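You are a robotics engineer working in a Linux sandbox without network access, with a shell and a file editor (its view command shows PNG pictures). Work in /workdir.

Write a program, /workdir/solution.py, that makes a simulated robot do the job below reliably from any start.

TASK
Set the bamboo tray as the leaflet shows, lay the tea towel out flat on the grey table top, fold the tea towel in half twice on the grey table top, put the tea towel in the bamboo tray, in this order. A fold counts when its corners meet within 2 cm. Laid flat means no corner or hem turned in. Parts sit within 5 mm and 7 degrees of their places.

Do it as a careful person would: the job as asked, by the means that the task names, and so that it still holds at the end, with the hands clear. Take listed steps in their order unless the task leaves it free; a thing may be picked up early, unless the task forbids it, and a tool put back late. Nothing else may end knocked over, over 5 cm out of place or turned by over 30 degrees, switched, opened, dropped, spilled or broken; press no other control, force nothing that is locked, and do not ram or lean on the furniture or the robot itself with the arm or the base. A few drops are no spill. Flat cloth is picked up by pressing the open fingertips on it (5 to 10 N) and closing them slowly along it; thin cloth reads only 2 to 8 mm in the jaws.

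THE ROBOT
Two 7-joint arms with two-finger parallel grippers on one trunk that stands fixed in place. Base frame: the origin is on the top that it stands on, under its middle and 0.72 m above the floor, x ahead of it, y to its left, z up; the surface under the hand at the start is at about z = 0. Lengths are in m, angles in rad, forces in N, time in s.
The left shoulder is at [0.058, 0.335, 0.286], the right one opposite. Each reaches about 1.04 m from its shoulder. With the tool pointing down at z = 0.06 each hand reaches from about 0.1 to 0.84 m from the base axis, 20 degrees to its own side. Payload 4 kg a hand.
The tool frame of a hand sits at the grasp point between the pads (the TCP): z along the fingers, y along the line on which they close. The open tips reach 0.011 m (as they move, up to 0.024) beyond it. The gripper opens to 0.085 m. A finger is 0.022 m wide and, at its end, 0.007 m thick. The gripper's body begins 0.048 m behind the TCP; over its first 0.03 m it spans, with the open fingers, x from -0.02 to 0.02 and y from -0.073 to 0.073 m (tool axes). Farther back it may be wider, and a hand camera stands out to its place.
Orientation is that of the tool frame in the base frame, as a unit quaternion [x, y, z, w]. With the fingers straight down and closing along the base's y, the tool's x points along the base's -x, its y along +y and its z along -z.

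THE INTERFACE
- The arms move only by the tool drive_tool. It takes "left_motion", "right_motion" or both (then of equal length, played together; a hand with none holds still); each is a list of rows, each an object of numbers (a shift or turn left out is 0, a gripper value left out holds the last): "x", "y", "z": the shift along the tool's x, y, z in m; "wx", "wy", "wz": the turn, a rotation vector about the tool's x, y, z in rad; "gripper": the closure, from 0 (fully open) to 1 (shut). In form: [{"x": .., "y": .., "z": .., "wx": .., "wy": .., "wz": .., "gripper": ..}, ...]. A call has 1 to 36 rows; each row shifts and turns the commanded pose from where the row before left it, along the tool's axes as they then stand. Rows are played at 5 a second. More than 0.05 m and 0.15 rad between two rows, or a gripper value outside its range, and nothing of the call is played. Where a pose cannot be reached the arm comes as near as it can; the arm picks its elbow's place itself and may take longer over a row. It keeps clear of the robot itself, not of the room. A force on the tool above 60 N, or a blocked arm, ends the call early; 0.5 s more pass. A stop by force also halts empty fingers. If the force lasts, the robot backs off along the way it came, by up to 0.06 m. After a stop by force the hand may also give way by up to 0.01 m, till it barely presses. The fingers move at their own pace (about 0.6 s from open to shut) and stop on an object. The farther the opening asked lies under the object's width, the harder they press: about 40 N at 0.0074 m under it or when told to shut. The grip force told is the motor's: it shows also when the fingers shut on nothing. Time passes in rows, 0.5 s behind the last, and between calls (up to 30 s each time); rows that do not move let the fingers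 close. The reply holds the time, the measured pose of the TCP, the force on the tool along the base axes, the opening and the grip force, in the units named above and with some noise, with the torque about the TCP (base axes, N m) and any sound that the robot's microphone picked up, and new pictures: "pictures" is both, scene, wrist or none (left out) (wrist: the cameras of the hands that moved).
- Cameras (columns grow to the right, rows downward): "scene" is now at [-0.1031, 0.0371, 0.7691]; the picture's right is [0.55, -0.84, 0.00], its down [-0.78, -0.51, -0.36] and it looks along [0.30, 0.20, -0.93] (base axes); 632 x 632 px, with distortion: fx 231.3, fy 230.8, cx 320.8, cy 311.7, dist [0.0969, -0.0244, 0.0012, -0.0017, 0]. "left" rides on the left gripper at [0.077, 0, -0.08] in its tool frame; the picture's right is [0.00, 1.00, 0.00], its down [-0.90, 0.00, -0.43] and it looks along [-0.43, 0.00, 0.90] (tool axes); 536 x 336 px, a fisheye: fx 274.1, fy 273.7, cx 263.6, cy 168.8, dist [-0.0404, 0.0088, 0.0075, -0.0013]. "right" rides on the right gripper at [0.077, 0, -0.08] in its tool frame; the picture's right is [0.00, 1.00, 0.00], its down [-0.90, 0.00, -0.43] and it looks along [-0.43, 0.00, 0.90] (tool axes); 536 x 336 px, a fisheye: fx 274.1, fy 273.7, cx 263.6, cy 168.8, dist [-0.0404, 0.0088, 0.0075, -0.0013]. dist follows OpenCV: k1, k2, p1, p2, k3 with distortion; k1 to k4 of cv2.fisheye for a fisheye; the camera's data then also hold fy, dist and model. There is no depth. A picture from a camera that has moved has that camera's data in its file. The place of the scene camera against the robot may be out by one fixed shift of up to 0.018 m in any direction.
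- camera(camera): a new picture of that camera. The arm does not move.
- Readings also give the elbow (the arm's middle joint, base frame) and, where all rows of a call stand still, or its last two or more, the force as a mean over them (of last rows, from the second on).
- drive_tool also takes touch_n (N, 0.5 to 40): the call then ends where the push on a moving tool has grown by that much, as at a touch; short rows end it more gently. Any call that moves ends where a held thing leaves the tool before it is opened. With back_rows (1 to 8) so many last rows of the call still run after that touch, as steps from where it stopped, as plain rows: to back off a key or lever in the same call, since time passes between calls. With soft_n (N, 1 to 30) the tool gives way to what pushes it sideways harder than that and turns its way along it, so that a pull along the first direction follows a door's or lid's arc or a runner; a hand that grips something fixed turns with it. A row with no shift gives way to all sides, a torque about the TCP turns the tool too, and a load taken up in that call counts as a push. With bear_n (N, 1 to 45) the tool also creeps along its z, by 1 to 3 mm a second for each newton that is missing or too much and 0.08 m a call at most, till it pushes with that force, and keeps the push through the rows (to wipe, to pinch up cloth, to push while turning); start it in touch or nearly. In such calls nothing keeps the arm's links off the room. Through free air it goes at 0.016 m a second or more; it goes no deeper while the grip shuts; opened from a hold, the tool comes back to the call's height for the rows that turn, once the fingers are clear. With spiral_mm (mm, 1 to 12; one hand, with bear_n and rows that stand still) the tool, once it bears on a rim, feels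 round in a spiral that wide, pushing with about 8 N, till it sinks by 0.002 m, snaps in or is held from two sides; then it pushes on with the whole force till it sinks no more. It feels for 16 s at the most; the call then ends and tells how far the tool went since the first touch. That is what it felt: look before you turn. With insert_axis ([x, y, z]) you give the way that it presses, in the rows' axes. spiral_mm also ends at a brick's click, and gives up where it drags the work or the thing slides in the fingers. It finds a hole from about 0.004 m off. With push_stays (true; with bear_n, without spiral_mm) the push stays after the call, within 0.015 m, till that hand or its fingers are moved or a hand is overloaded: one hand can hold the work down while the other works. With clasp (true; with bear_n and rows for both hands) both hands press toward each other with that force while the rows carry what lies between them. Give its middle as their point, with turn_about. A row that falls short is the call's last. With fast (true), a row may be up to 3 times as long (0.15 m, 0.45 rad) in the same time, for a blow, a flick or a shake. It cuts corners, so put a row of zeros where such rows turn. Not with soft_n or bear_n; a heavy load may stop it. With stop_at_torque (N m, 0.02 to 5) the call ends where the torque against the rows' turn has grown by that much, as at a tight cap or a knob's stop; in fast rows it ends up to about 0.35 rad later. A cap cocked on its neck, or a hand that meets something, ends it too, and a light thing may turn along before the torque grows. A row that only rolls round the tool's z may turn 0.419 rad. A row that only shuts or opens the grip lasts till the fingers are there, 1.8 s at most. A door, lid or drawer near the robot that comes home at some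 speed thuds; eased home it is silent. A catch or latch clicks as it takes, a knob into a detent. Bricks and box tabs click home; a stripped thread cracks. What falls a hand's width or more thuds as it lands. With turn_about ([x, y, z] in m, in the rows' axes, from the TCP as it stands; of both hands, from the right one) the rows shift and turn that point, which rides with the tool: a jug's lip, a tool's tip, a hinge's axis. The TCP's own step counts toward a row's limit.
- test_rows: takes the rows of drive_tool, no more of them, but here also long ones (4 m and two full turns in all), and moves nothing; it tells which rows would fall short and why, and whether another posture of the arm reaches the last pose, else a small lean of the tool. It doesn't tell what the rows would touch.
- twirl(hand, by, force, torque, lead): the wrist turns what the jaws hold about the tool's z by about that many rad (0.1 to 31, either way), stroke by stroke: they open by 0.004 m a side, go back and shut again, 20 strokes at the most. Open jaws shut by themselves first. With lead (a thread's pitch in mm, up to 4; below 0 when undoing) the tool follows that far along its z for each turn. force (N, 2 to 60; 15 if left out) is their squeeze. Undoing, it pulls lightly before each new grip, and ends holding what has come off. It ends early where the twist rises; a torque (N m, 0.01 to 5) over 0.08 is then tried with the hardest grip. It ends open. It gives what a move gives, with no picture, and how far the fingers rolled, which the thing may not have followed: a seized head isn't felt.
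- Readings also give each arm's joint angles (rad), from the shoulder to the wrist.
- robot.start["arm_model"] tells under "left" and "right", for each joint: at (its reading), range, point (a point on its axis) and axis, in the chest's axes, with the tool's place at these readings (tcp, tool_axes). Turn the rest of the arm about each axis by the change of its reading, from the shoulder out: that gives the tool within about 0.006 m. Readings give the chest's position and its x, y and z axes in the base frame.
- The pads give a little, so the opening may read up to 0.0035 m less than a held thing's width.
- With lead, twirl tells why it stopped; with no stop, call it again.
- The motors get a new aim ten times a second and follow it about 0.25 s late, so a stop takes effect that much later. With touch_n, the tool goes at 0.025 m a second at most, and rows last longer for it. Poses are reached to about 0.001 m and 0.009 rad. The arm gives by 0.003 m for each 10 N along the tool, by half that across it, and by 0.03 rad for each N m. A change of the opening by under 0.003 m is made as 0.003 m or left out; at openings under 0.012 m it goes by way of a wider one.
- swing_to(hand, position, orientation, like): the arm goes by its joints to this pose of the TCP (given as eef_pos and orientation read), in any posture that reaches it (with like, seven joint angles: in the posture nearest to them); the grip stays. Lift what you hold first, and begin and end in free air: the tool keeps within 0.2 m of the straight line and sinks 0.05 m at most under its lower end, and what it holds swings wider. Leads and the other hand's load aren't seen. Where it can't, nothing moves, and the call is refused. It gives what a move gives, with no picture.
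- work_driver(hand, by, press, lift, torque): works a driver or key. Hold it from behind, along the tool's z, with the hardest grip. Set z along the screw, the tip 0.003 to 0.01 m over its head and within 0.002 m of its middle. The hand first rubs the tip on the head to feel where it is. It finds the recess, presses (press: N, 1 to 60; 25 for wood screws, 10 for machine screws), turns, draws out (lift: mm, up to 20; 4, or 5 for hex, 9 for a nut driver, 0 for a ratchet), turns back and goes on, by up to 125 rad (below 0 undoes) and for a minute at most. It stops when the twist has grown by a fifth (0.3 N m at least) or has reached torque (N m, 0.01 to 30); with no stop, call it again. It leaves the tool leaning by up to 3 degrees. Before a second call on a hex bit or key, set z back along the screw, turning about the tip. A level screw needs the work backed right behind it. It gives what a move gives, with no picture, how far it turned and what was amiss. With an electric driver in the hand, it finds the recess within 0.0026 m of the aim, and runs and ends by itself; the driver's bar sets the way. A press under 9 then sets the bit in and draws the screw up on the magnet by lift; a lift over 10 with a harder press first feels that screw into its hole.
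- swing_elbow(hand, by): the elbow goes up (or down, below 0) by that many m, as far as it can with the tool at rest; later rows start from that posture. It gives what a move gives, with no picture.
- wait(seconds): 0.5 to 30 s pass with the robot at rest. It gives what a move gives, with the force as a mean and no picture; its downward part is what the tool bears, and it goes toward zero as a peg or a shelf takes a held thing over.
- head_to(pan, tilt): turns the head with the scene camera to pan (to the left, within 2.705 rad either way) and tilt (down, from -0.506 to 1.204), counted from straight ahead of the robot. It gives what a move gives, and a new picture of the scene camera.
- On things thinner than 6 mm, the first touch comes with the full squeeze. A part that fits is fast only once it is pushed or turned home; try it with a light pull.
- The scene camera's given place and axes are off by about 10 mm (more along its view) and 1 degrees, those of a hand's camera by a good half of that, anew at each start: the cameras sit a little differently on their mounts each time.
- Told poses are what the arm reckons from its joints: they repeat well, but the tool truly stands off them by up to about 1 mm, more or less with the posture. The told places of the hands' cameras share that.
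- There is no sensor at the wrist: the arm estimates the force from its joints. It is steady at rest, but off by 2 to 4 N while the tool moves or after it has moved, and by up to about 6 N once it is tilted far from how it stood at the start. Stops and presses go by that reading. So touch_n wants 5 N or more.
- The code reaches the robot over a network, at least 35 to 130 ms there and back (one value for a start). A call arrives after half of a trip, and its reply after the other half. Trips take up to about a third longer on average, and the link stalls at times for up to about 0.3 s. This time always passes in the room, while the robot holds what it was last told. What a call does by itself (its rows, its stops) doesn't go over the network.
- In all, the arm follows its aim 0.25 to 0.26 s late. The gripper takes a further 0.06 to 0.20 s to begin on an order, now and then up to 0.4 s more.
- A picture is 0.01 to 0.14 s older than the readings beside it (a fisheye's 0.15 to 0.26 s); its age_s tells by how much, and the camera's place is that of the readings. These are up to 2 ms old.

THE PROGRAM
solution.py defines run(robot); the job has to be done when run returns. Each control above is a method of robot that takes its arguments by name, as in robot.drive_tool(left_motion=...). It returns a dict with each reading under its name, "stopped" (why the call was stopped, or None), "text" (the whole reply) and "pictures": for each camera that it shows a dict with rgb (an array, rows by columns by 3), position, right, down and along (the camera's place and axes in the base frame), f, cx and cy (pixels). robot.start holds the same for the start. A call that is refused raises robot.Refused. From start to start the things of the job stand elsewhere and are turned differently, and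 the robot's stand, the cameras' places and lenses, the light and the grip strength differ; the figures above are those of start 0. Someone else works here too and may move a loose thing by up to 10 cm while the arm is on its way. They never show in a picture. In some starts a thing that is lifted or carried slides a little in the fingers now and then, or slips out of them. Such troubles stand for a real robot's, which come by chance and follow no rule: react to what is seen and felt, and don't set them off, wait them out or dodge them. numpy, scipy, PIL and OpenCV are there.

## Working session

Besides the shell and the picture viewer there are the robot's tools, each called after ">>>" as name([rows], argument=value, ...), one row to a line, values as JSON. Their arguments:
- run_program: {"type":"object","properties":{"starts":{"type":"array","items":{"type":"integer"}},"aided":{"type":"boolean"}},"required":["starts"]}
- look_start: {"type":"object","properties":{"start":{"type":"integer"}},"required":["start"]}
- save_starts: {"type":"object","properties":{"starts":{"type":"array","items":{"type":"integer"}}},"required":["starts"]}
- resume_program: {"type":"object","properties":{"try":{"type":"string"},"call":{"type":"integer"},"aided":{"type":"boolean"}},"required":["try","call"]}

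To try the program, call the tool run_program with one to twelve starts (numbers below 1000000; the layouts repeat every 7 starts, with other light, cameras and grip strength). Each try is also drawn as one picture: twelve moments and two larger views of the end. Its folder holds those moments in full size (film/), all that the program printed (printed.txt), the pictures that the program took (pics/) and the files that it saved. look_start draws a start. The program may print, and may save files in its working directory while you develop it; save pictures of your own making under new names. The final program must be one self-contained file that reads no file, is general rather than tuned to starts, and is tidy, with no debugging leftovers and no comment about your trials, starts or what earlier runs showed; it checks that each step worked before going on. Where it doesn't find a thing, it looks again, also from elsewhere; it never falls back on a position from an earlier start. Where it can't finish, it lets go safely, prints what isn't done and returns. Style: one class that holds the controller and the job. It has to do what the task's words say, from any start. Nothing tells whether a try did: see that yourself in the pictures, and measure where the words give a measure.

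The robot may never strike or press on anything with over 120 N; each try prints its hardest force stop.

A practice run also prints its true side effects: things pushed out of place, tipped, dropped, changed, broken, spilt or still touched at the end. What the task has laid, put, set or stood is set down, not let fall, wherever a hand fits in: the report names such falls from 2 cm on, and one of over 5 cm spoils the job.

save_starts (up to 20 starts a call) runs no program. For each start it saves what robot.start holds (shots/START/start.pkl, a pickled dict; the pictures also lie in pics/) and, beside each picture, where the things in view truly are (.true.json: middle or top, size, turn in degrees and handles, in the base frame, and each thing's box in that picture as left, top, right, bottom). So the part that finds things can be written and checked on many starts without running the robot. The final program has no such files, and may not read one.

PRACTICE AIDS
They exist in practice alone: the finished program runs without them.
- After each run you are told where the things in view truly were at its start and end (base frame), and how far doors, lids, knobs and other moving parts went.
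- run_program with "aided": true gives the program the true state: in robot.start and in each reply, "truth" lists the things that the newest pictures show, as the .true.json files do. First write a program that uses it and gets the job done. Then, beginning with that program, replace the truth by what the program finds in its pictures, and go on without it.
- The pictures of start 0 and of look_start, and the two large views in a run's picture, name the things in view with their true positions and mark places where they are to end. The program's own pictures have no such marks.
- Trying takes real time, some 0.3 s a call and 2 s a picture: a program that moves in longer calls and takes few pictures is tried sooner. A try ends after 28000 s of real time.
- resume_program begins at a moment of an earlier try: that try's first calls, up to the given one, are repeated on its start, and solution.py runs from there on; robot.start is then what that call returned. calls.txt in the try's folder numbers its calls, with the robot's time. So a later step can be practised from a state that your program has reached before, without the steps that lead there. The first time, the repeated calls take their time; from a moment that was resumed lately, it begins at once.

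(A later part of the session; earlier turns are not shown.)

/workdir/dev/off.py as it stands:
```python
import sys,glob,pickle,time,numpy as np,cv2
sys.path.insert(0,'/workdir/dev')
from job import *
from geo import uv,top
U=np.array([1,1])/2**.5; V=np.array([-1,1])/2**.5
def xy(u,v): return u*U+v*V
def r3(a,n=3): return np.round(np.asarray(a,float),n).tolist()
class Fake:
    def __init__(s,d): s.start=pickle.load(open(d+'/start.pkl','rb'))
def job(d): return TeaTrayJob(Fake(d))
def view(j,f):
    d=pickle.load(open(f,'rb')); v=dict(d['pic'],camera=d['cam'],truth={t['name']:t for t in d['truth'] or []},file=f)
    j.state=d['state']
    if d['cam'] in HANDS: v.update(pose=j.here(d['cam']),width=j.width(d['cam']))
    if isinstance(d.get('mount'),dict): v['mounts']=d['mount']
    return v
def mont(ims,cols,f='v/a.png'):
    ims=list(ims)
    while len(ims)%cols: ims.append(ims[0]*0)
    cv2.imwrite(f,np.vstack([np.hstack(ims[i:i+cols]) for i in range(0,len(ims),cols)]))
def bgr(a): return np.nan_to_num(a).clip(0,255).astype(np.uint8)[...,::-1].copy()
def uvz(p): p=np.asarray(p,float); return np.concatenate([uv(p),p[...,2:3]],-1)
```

```bash
cd /workdir; cat src/55_spread.py; cat dev/full.py dev/f1.py dev/t18.py mkr.sh
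```

```text
    # ------------------------------------------------------------------ spreading the towel

    def park(self, *hands):
        """Takes the hands up and out of the way."""
        spots = {"left": self.over(0.68, 0.34, 0.33), "right": self.over(-0.08, -0.26, 0.3, -60)}
        ways = {}
        for hand in hands:
            pose = self.here(hand)
            ways[hand] = [self.reachable(hand, self.pose(pose, max(pose[2], 0.2), pose[3], pose[4:])), spots[hand]]
        self.follow(ways, opening=0.085)
        for hand in hands:
            if abs(self.state[hand + "_joint angles"][2]) > 0.9:
                self.swing(hand, spots[hand])

    def see_towel(self):
        """The map of the free part of the table, or None if the towel doesn't show there."""
        middle = self.spot(0.31, 0.2)
        if self.on_table(self.here("left"))[0] < 0.6 or self.here("left")[2] < 0.3:
            self.park("left")
        self.rise("right", 0.15)
        self.move("right", self.viewpoint("right", self.lifted(middle, 0), 0.385, self.edge[0]), opening=0.085)
        return self.towel_map(self.look("right"), middle, 0.34)

    def can_pinch(self, hand, point, yaw):
        pose = self.reachable(hand, self.pose(point, 0.024, yaw), level=True)
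        points = self.hand_points(pose, self.PINCH + self.deeper)
        off_board = np.abs(self.turned(points[points[:, 2] < 0.01, :2] - self.board[:2], -self.board[2])) > self.BOARD + 0.005
        return self.on_table(point)[1] > 0.012 and off_board.any(1).all() and self.clearance(points) > 0.006 \
            and self.posture(hand, pose) is not None

    def pinch(self, poses, opening):
        """Presses the open fingertips on the cloth and closes them slowly along it.

        False if a hand has none; the next pinch is then wider, and farther in from the hem.
        """
        def at(*heights):
            return {hand: [self.reachable(hand, self.pose(pose, z, pose[3]), level=z < 0.1) for z in heights]
                    for hand, pose in poses.items()}

        opening += self.deeper
        self.follow(at(0.2, 0.07, 0.038), opening=opening)
        self.follow(at(self.tip_reach(opening) + 0.004), step=0.004, touch_n=5)
        closing = [{"gripper": self.closure(width)} for width in np.linspace(opening, 0, 1 + round(opening / 0.0095))[1:]]
        self.drive({hand: [{}] * 3 + closing + [{}] for hand in poses}, bear_n=8)
        self.follow({hand: [self.raised(self.here(hand), 0.008)] for hand in poses})
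        caught = all(self.has_cloth(hand) for hand in poses)
        self.deeper = 0.0 if caught else min(self.deeper + 0.008, 0.024)
        if not caught:
            self.let_go(list(poses))
        return caught

    def has_cloth(self, hand):
        return 0.0012 < self.width(hand) < 0.03

    def let_go(self, hands, opening=0.04):
        """Opens the fingers a little and draws them back along their length."""
        self.set_opening(hands, opening, rows=2)
        self.follow({hand: [self.here(hand) - np.r_[0.05 * self.tool_axes(self.here(hand))[:, 2], 0, 0, 0]]
                     for hand in hands}, step=0.02)

    def comb_out(self, hands, forward, ahead=0.032, higher=0.0):
        """Lets go just above the table; the rear fingers brush the pinched parts forward and press them flat."""
        starts = {hand: self.here(hand) for hand in hands}
        tips = {hand: pose[:2] + self.tip_reach(0) * self.tool_axes(pose)[:2, 2] for hand, pose in starts.items()}

        def at(*way):
            return {hand: [self.reachable(hand, self.pose(tips[hand] + by * forward, 0.035 + up, pose[3]), level=True)
                           for by, up in way] for hand, pose in starts.items()}

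        self.mark('SUB held%d' % len(hands))
        self.set_opening(hands, 0.03, rows=3)
        self.mark('SUB open%d' % len(hands))
        self.follow(at((0, higher), (ahead, higher), (ahead, 0)), step=0.01)
        self.mark('SUB comb%d' % len(hands))
        self.drive({hand: [{}] * 6 for hand in hands}, bear_n=8)
        self.follow(at((ahead, 0.05)), step=0.02)

    def iron(self, corner, outward):
        """Holds the cloth with one fingertip and strokes the other out over the corner, which opens and flattens it."""
        anchor = corner - 0.088 * outward
        reach = self.bearing(anchor - self.foot("right"))
        yaw = reach + self.wrap(2 * (self.bearing(outward) + np.pi / 2 - reach)) / 2
        lean = self.reachable("right", self.pose(anchor + 0.04 * outward, 0.02, yaw), level=True)[4:]

        def at(width, z):
            rise = np.interp(width, (0.05, 0.057, 0.072, 0.08), (0, 0.012, 0.006, 0))
            pose = self.pose(anchor, 0, yaw, lean + np.arcsin(rise / width) * outward)
            _, sideways, down = self.tool_axes(pose).T
            sideways = sideways * np.sign(sideways[:2] @ outward)
            return np.r_[self.lifted(anchor, z) + (width / 2 + 0.0035) * sideways - self.tip_reach(width) * down, pose[3:]]

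        widths = list(takewhile(lambda width: self.clearance(self.hand_points(at(width, 0), width)) > 0,
                                np.linspace(0.03, 0.085, 17)[1:]))
        if not widths:
            return
        self.move("right", self.reachable("right", at(0.03, 0.07)), at(0.03, 0.008), opening=0.03)
        self.drive({"right": [{}] * 7}, bear_n=6)
        z = self.here("right")[2] - at(0.03, 0)[2]
        self.move("right", *(at(width, z) for width in widths), opening=widths[-1], gradually=True, bear_n=6)
        self.rise("right", 0.08)

    def trail(self, hand):
        """Lays the towel that hangs from one hand across the free table, so that it trails behind the hand."""
        pose = self.here(hand)
        way = [(0.15, 0.02, 0.41), (0.18, 0.05, 0.36), (0.31, 0.21, 0.2), (0.42, 0.36, 0.036)]
        way = [self.pose(pose, max(pose[2], 0.3), pose[3], pose[4:])] + [self.over(*place, -37) for place in way]
        self.move(hand, *(self.reachable(hand, pose, level=pose[2] < 0.1) for pose in way), step=0.03)
        self.let_go([hand], 0.03)

    def search_towel(self):
        """The map of the towel, wherever it lies on the table."""
        self.park("right")
        self.rise("left", 0.25)
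        for along, inward in ((0.89, 0.4), (0.85, 0.15), (0.6, 0.25), (0.85, 0.6), (0.3, 0.3), (0.1, 0.3)):
            target = self.spot(along, inward)
            towel = self.towel_map(self.look_at("left", self.lifted(target, 0), 0.27, self.edge[0]), target, 0.3)
            if towel is not None and len(towel["dots"]) > 5:
                return towel
        raise RuntimeError("the tea towel was not found")

    def draw_out(self, towel):
        """Takes the towel by its plainest corner, or else far from where it was held, and trails it across the table."""
        middle = towel["dots"].mean(0)
        grips = [(0.1 * corner, point, self.bearing(way) - np.pi / 2)
                 for point, way, _, corner in zip(*self.hem_points(towel)) if corner > 2]
        grips += [(0.5 * min(np.linalg.norm(point - place) for place in self.held or [middle]), point, self.bearing(middle - point))
                  for point in self.rim_points(towel)]
        for _, point, yaw in sorted(grips, key=lambda grip: -grip[0] - 0.02 * self.random.random()):
            yaw += np.pi * (abs(self.wrap(yaw - self.bearing(point - self.foot("left")))) > 2.7)
            if self.can_pinch("left", point, yaw):
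                break
        else:
            raise RuntimeError("the tea towel lies out of reach")
        self.note('draw',self.on_table(point))
        self.park("right")
        if self.pinch({"left": self.pose(point, 0, yaw)}, self.PINCH):
            along, inward = self.on_table(middle)
            way = [self.pose(point, 0.1, yaw), self.pose((point + middle) / 2, 0.3, yaw)]
            if along > 0.5:
                way += [self.over(along - 0.02, inward - 0.05, 0.48, -37), self.over(along - 0.07, 0.18, 0.49, -37)]
            self.move("left", *(self.reachable("left", pose) for pose in way + [self.over(0.35, 0.11, 0.49, -37)]))
            self.trail("left")

    def pair(self, middle, z, direction, span, skew):
        """Poses for both hands on a line through the middle, the left one toward the direction, cameras inward."""
        half = span / 2 * self.heading(direction)
        return {"left": self.reachable("left", self.pose(middle + half, z, direction + np.pi + skew), level=z < 0.1),
                "right": self.reachable("right", self.pose(middle - half, z, direction + skew), level=z < 0.1)}

    def follow_pairs(self, *pairs, **options):
        return self.follow({hand: [pair[hand] for pair in pairs] for hand in HANDS}, **options)

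    def choose_grips(self, options):
        """Of the scored pairs of points the best that both hands can pinch, or None."""
        slant = self.edge[0] + np.pi / 4
        for score, *points in sorted(options, key=lambda option: -option[0])[:200]:
            right, left = sorted(points, key=lambda point: point @ self.heading(slant))
            middle, direction, span = (left + right) / 2, self.bearing(left - right), np.linalg.norm(left - right)
            direction, skew = slant + self.wrap(direction - slant), 0.45 * (span < 0.225)
            if span > 0.19 and self.on_table(left)[0] > 0.28 and np.all(np.abs(self.on_table([left, right]) - [0.285, 0.225]) < 0.22) and all(
                    self.can_pinch(hand, pose[:2], pose[3])
                    for hand, pose in self.pair(middle, 0.024, direction, span, skew).items()):
                self.note('grips',score,self.on_table(middle),np.degrees(direction-self.edge[0]),span)
                return middle, direction, span, skew
        return None

    def hem_grips(self, towel):
        """Grips at the ends of the longest stretch of one hem, or None.

        A hem may run on over another layer to the end of the outline; where its row of crossings doesn't show, it
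        counts for less. Hems toward the table's edge and the tray are liked best: the towel is then laid down turned
        over, which bends the pinched creases back.
        """
        (points, ways, hems, corners), rim = self.hem_points(towel), self.rim_points(towel)
        options = []
        for hem in np.unique(hems):
            own, way = points[hems == hem], self.heading(self.bearing(ways[hems == hem].sum(0)))
            along, middle = self.turned(way, np.pi / 2), own.mean(0)
            row = self.crossings_beside(towel, hem) @ along
            grips = [(point, -0.5 * abs((point - middle) @ way)) for point in rim[np.abs((rim - middle) @ way) < 0.03]]
            grips += [(point, 0.12 * (corner > 1)) for point, corner in zip(own, corners[hems == hem])]
            liking = 0.03 * way @ self.heading(self.edge[0] - np.pi / 4)
            for (first, bonus), (second, other_bonus) in combinations(grips, 2):
                stretch = np.sort([first @ along, second @ along])
                unseen = max(row.min() - stretch[0], 0) + max(stretch[1] - row.max(), 0)
                if 0.19 < np.ptp(stretch) < 0.35 and unseen < 0.6 * np.ptp(stretch):
                    score = np.ptp(stretch) - 0.5 * unseen + bonus + other_bonus + liking
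                    options.append((score + 0.01 * self.random.random(), first, second))
        return self.choose_grips(options)

    def diagonal_grips(self, towel):
        """Grips at two opposite corners, or None unless the towel's outline is long enough to reach from one to the other."""
        options = [(np.linalg.norm(first - second), first, second) for first, second in combinations(self.rim_points(towel), 2)]
        return self.choose_grips([option for option in options if option[0] > 0.33])

    def sweep(self, end, direction, span, skew, sense, way, **combing):
        """Lays down what hangs from both hands, going by way of these distances before the end and these heights.

        False where one hand has lost its hold, so that the other had to trail the towel.
        """
        forward = sense * self.heading(direction + np.pi / 2)
        if all(self.has_cloth(hand) for hand in HANDS):
            poses = (self.pair(end - back * forward, z, direction, span, skew) for back, z in way)
            self.follow_pairs(*poses, step=0.025)
        holders = [hand for hand in HANDS if self.has_cloth(hand)]
        if len(holders) == 2 and self.here("left")[2] < 0.06:
            self.comb_out(HANDS, forward, **combing)
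            return True
        idle = [hand for hand in HANDS if hand not in holders[:1]]
        self.let_go(idle)
        self.park(*idle)
        for hand in holders[:1]:
            self.trail(hand)
        return False

    def lay_out(self, middle, direction, span, skew):
        """Lifts the pinched towel with both hands, pulls it taut between them and lays it down behind them.

        Held by a hem, it is drawn in over the table's edge, which combs out the low hem.
        False if it has ended up trailing from one hand.
        """
        centre, slant = self.spot(0.283, 0.198), self.edge[0] + np.pi / 4
        self.follow_pairs(self.pair(middle, 0.12, direction, span - 0.006, skew),
                          self.pair((middle + centre) / 2, 0.28, (direction + slant) / 2, span - 0.006, skew),
                          self.pair(centre, 0.39, slant, span - 0.006, skew))
        if all(self.has_cloth(hand) for hand in HANDS):
            self.follow_pairs(self.pair(centre, 0.39, slant, 0.43, skew), step=0.0013, touch_n=5)
        span = np.linalg.norm(self.here("left")[:2] - self.here("right")[:2]) - 0.005
        self.note('span',span,self.width('left'),self.width('right'))
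        if span > 0.35:
            return self.sweep(centre, slant, span, skew, 1,
                              [(0.25, 0.39), (0.25, 0.27), (0.17, 0.21), (0.085, 0.135), (0.04, 0.085), (0, 0.034)])
        along, inward, z = min(0.308, 0.466 - span / 2), 0.32, 0.225
        if span < 0.275:
            along, inward, z = max(0.305, 0.435 - span / 2), 0.37, 0.305
        return self.sweep(self.spot(along, inward), self.edge[0], span, skew, 1,
                          [(inward + 0.05, 0.39), (inward + 0.05, z), (inward - 0.11, z), (0.06, 0.075), (0, 0.036)])

    def lies_ready(self, towel):
        """Whether the towel lies open on the free table, with its long sides along the table's edge."""
        if not self.lies_open(towel):
            return False
        along, inward = self.on_table(self.towel_corners(towel, self.margins(towel))).T
        self.note('ready',along,inward)
        return 0.1 < along.min() < along.max() < 0.502 and 0 < inward.min() < inward.max() < 0.4 \
            and np.ptp(along) > np.ptp(inward) + 0.04

    def spread_towel(self):
        """Picks the towel up and lays it down till it lies flat; gives its map.

        It is turned to the face on which its corners curl less, so that it also takes its creases one way only.
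        When laying no longer brings more of its crossings to light, it is drawn out anew by another part.
        """
        most, idle, allowed = 0, 0, 0.012
        for _ in range(40):
            towel = self.see_towel()
            self.mark('SEEN')
            if self.lies_ready(towel) and (self.face_up(self.margins(towel)) > 0 or idle > 3):
                hems, corners = self.turned_in(towel)
                if max(hems, corners.max()) < 0.035:
                    places = self.towel_corners(towel, self.margins(towel))
                    for ends in np.ndindex(2, 2):
                        if ends[1] or corners[ends] > 0.005:
                            self.iron(places[ends], (2 * np.array(ends) - 1) @ self.towel_axes(towel) / np.sqrt(2))
                    towel = self.see_towel()
                    self.mark('IRONED')
                    if self.lies_open(towel) and max(map(np.max, self.turned_in(towel))) < allowed:
                        return towel
                    allowed = min(allowed + 0.002, 0.02)
            shown = 0 if towel is None else len(towel["dots"])
            grips = None
            if shown <= 5:
                towel = self.search_towel()
            elif most == 0:
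                grips = self.diagonal_grips(towel) or self.hem_grips(towel)
            elif shown > most + 3 or idle < (2 if shown < 48 else 8):
                grips = self.hem_grips(towel)
            if grips is None:
                self.draw_out(towel)
                most = 0
            elif self.pinch(self.pair(grips[0], 0.024, *grips[1:]), self.PINCH):
                idle = 1 if shown > most + 3 else idle + 1
                most = max(most, shown) if self.lay_out(*grips) else 0
            self.held = [self.here(hand)[:2] for hand in HANDS if self.here(hand)[2] < 0.15]
        raise RuntimeError("the tea towel could not be laid flat")
def run(robot):
    r=Spy(robot); j=r.job=TeaTrayJob(r); END[0]=900; j.do_job(); log('NOTE X done',j.state['time_s'])
def pic(j,tag):
    j.robot.camera(camera='right'); j.robot.camera(camera='scene'); rep(j,tag)
def f1(j,ahead,more,press=True):
    self=j
    span=np.linalg.norm(j.here('left')[:2]-j.here('right')[:2])
    end=j.spot(0.398,0.19); d=j.edge[0]+np.pi/2; forward=-j.heading(d+np.pi/2)
    j.follow_pairs(*(j.pair(end-back*forward,z,d,span,0) for back,z in [(0.23, 0.19), (0.23, 0.158), (0.17, 0.135), (0.11, 0.11), (0.04, 0.065), (0, 0.034)]),step=0.025)
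    hands=HANDS
    starts = {hand: self.here(hand) for hand in hands}
    tips = {hand: pose[:2] + self.tip_reach(0) * self.tool_axes(pose)[:2, 2] for hand, pose in starts.items()}
    def at(ahead, more=0.0):
        return {hand: [self.reachable(hand, self.pose(tips[hand] + ahead * forward, 0.035 + more, pose[3]), level=True)] for hand, pose in starts.items()}
    self.set_opening(hands, 0.03, rows=3)
    self.follow(at(0,more), step=0.01)
    if press:
        self.follow(at(ahead,more), step=0.01); pic(j,'COMB')
        self.follow(at(ahead), step=0.01)
        self.drive({hand: [{}] * 6 for hand in hands}, bear_n=8); pic(j,'PRESS')
    self.follow(at(ahead, 0.05), step=0.02); pic(j,'UP')
def rest(j,M=np.array([[0.014,0.026],[0.026,0.014]])):
    s=j.see_towel(); rep(j,'FOLD1'); j.fold_crosswise(s,M); p=j.see_towel(); rep(j,'FOLD2'); print(*[l for l in open('log.txt') if 'REP' in l])
# t18.py cols H res run:n ... close views
import sys; sys.path.insert(0,'/workdir/dev')
from tv import *
ims=[]
for a in sys.argv[4:]:
    R,n=a.split(':'); R=glob.glob('/workdir/runs/'+R.replace('_','_start'))[0]; j=job(R); j.note=lambda *a:None
    v=load(j,glob.glob(R+f'/p{int(n):04d}_*.pkl')[0]); c=np.array(v['truth']['tea towel']['own_corners']); H,res=float(sys.argv[2]),float(sys.argv[3]); m=uv(np.array(v['truth']['tea towel']['centre']))
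    g=j.grid(m,H,res)[::-1]; im=bgr(j.sample(v,j.lifted(g[...,:1]*U+g[...,1:]*V,0.005))); im=(im*(150/max(60,j.table_colour(v).mean()))).clip(0,255).astype(np.uint8)
    px=lambda p:(int(round((uv(p)[0]-m[0]+H)/res)),int(round((m[1]+H-uv(p)[1])/res)))
    for k,p in enumerate(c): cv2.circle(im,px(p),2,[(0,0,255),(0,160,0),(255,0,0),(0,0,0)][k],-1)
    cv2.putText(im,a,(2,12),0,0.45,(0,0,0),1); ims.append(im)
mont(ims,int(sys.argv[1]))
#!/bin/bash
cd /workdir; cat > dev/body.py; python3 dev/mkres.py dev/body.py > dev/exp.py && ./mk.sh dev/exp.py
```

```bash
cd /workdir; ls runs/066_start122/*.pkl | tail -18 | xargs -n1 basename | tr '\n' ' '; echo; ls runs/066_start124/*.pkl | tail -18 | xargs -n1 basename| tr '\n' ' '; python3 dev/t18.py 3 0.22 0.001 066_122:250 066_122:266 066_122:282 066_124:283 066_124:299 066_124:315
```

```text
p0250_right.pkl p0266_right.pkl p0282_right.pkl p0291_right.pkl p0302_scene.pkl p0304_scene.pkl p0306_scene.pkl p0312_right.pkl p0315_left.pkl p0326_right.pkl p0342_right.pkl p0346_right.pkl p0354_right.pkl p0360_left.pkl p0363_left.pkl p0366_left.pkl p0369_left.pkl start.pkl 
p0283_right.pkl p0299_right.pkl p0315_right.pkl p0324_right.pkl p0335_scene.pkl p0337_scene.pkl p0339_scene.pkl p0345_right.pkl p0348_left.pkl p0359_right.pkl p0375_right.pkl p0379_right.pkl p0387_right.pkl p0393_left.pkl p0396_left.pkl p0399_left.pkl p0402_left.pkl start.pkl 
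```

View /workdir/v/a.png

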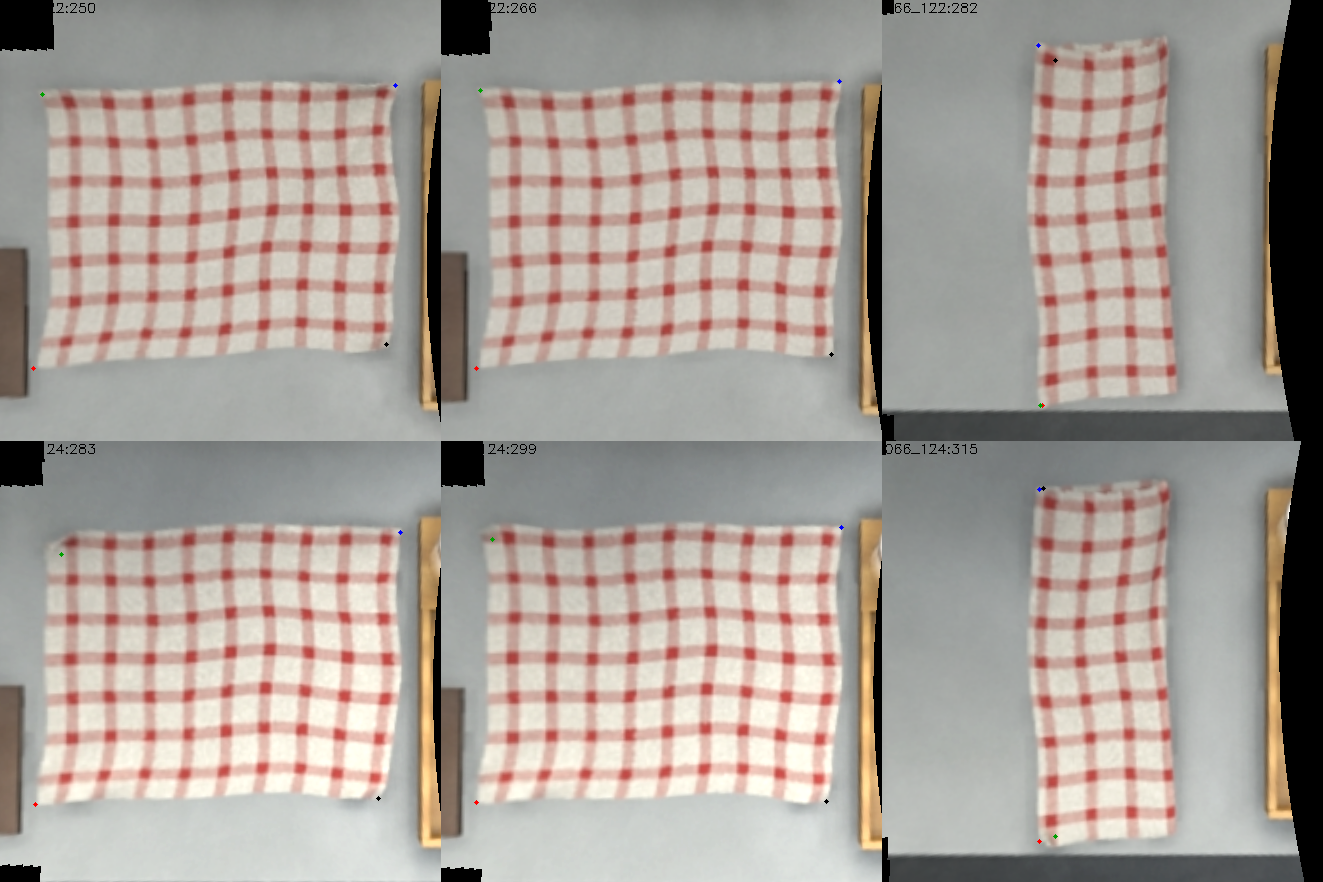

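```bash
cd /workdir; cat dev/x.sh; ls dev; cat dev/t23.py; cat dev/tv.py | head -60
```

```text
#!/bin/bash
cd /workdir; for d in runs/$1*_start${2:-}*; do echo "== ${d: -8}"; grep -E "NOTE (X|REP|grips|span|draw|felt)|REFUSED" $d/log.txt | grep -v "REP FLAT" | sed -E 's/NOTE (X |REP )?//; s/grips .* \[.*\] ([-0-9]+)[.0-9]* 0\.([0-9]{2}).*/g\1:\2/; s/span 0\.([0-9]{2}).*/s\1/; s/draw.*/draw/; s/shut [0-9]+ 0?//' | tr '\n' ' ' | tr -d ',' | sed -E 's/ (open|iron|FOLD|IRON|STOW|SUB held|TURNED)/\n  \1/g'; echo; done
b1.py
b2.py
b3.py
b4.py
base.py
bias.py
body.py
c1.py
c2.py
c3.py
c4.py
c5.py
c6.py
cal0.py
corn.py
crop.py
cross.py
e1.py
e10.py
e11.py
e12.py
e13.py
e14.py
e15.py
e16.py
e17.py
e18.py
e19.py
e2.py
e20.py
e21.py
e22.py
e23.py
e24.py
e25.py
e26.py
e3.py
e4.py
e5.py
e6.py
e7.py
e8.py
e9.py
exp.py
f1.py
fake.py
final.py
fl.sh
flat.py
full.py
geo.py
harness.py
hold.py
ins.py
job.py
k1.py
lat.py
lay.py
lp.py
mkres.py
mont.py
n2.sh
notes.sh
off.py
ov.py
pf.py
pt.py
raw.py
resumes.txt
seq.py
sh.py
show.sh
src_0200
src_0510
src_0545
src_0650
src_0745
src_0820
src_0935
st.py
stowlab.py
sub.py
t1.py
t10.py
t11.py
t12.py
t13.py
t14.py
t15.py
t16.py
t17.py
t18.py
t19.py
t2.py
t20.py
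t21.py
t22.py
t23.py
t24.py
t3.py
t4.py
t5.py
t6.py
t7.py
t8.py
t9.py
ts.py
tv.py
tz.py
x.sh
xr.sh
import sys,re; sys.path.insert(0,'/workdir/dev')
from tv import *
rows=[]
for R in sorted(sum((glob.glob(f'/workdir/runs/{b}_*') for b in sys.argv[1:]),[])):
    j=job(R); j.note=lambda *a:None; flat=None
    for l in open(R+'/log.txt'):
        m=re.match(r'NOTE REP (FLAT|FOLD1) (\d+)',l)
        if not m: continue
        v=load(j,glob.glob(R+f'/p{int(m.group(2)):04d}_*.pkl')[0]); c=np.array(v['truth']['tea towel']['own_corners']); c=np.c_[uv(c),c[:,2]]
        if m.group(1)=='FLAT':
            t=j.towel_map(v,j.spot(0.31,0.2),0.34); mg=j.margins(t); C=uv(j.towel_corners(t,mg)); L=t['lattice']
            o=np.argsort(c[:,0]); nl,nt=o[:2][np.argsort(c[o[:2],1])]; fl,ft=o[2:][np.argsort(c[o[2:],1])]
            d=j.bearing(C[1].mean(0)-C[0].mean(0)); sh=[j.bearing(C[k,1]-C[k,0])-np.pi/2-d for k in(0,1)]
            loc=[]
            for x in (0.2,7.8):
                a=uv(j.lattice_point(L,(x,4))-j.lattice_point(L,(x,2))); b=uv(j.lattice_point(L,(x+.7,3))-j.lattice_point(L,(x-.7,3))); loc+=[j.bearing(a)-np.pi/2-d,j.bearing(b)-d]
            flat=[np.sign(np.prod(np.diff(mg))),*sh,*loc]; z=c[:,2].copy()
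        else:
            y=np.r_[(c[nt]-c[nl])[:2],(c[ft]-c[fl])[:2]]*1e3
            rows.append([*flat,*y]); print(R[-12:],m.group(2),int(flat[0]),np.round(np.degrees(flat[1:])).astype(int),np.round(y).astype(int),np.round(z[[nl,nt,fl,ft]]*1e3).astype(int))
np.save('/tmp/f1.npy',rows)
import sys,os; sys.path.insert(0,'/workdir/dev')
from off import *
def draw(j,v,H=0.23,m=None,res=0.001,extra=None):
    t=v['truth'].get('tea towel'); c=None if t is None else np.array(t['own_corners'])
    if m is None: m=uv(c).mean(0)
    g=j.grid(np.array(m),H,res)[::-1]
    im=bgr(j.sample(v,j.lifted(g[...,:1]*U+g[...,1:]*V,0.003)))
    im=(im*(170/max(60,j.table_colour(v).mean()))).clip(0,255).astype(np.uint8)
    px=lambda p:(int(round((uv(p)[0]-m[0]+H)/res)),int(round((m[1]+H-uv(p)[1])/res)))
    tm=j.towel_map(v,xy(*m),H+0.06)
    if tm is not None:
        for o in j.outlines(tm['area']):
            pts=tm['points'][o[:,0,1],o[:,0,0]]; cv2.polylines(im,[np.array([px(p) for p in pts])],True,(0,200,200),1)
        for d,w,l,h in zip(tm['dots'],tm['ways'],tm['lengths'],tm['hems']>=0):
            cv2.circle(im,px(d),5 if h.sum()>1 else 1,(255,0,0) if h.sum()>1 else (0,0,0),-1)
            for k in range(4):
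                if h[k]: cv2.line(im,px(d),px(d+w[k]*l[k]),(255,0,0),2)
    if c is not None:
        for k,p in enumerate(c): cv2.circle(im,px(p),2,(0,160,0),-1); cv2.putText(im,str(k),px(p),0,0.5,(0,160,0),2)
    if extra: extra(im,px,tm)
    return im,tm
def load(j,f):
    v=view(j,f); j.mounts=v.get('mounts') or {c:np.zeros(6) for c in j.mounts}
    d=pickle.load(open(f,'rb')); j.edge=d.get('edge') if d.get('edge') is not None else np.array([np.pi/4,-0.3575])
    if d.get('tray') is not None: j.tray=d['tray']
    return v
if __name__=='__main__':
    j=job('runs/032_start4'); ims=[]
    for f in sys.argv[2:]:
        t0=time.time(); im,tm=draw(j,load(j,f),H=0.21,res=0.0011); ims.append(im); print(f,None if tm is None else (len(tm['dots']),tm['hems'].sum()),round(time.time()-t0,2))
    mont(ims,int(sys.argv[1]))
```

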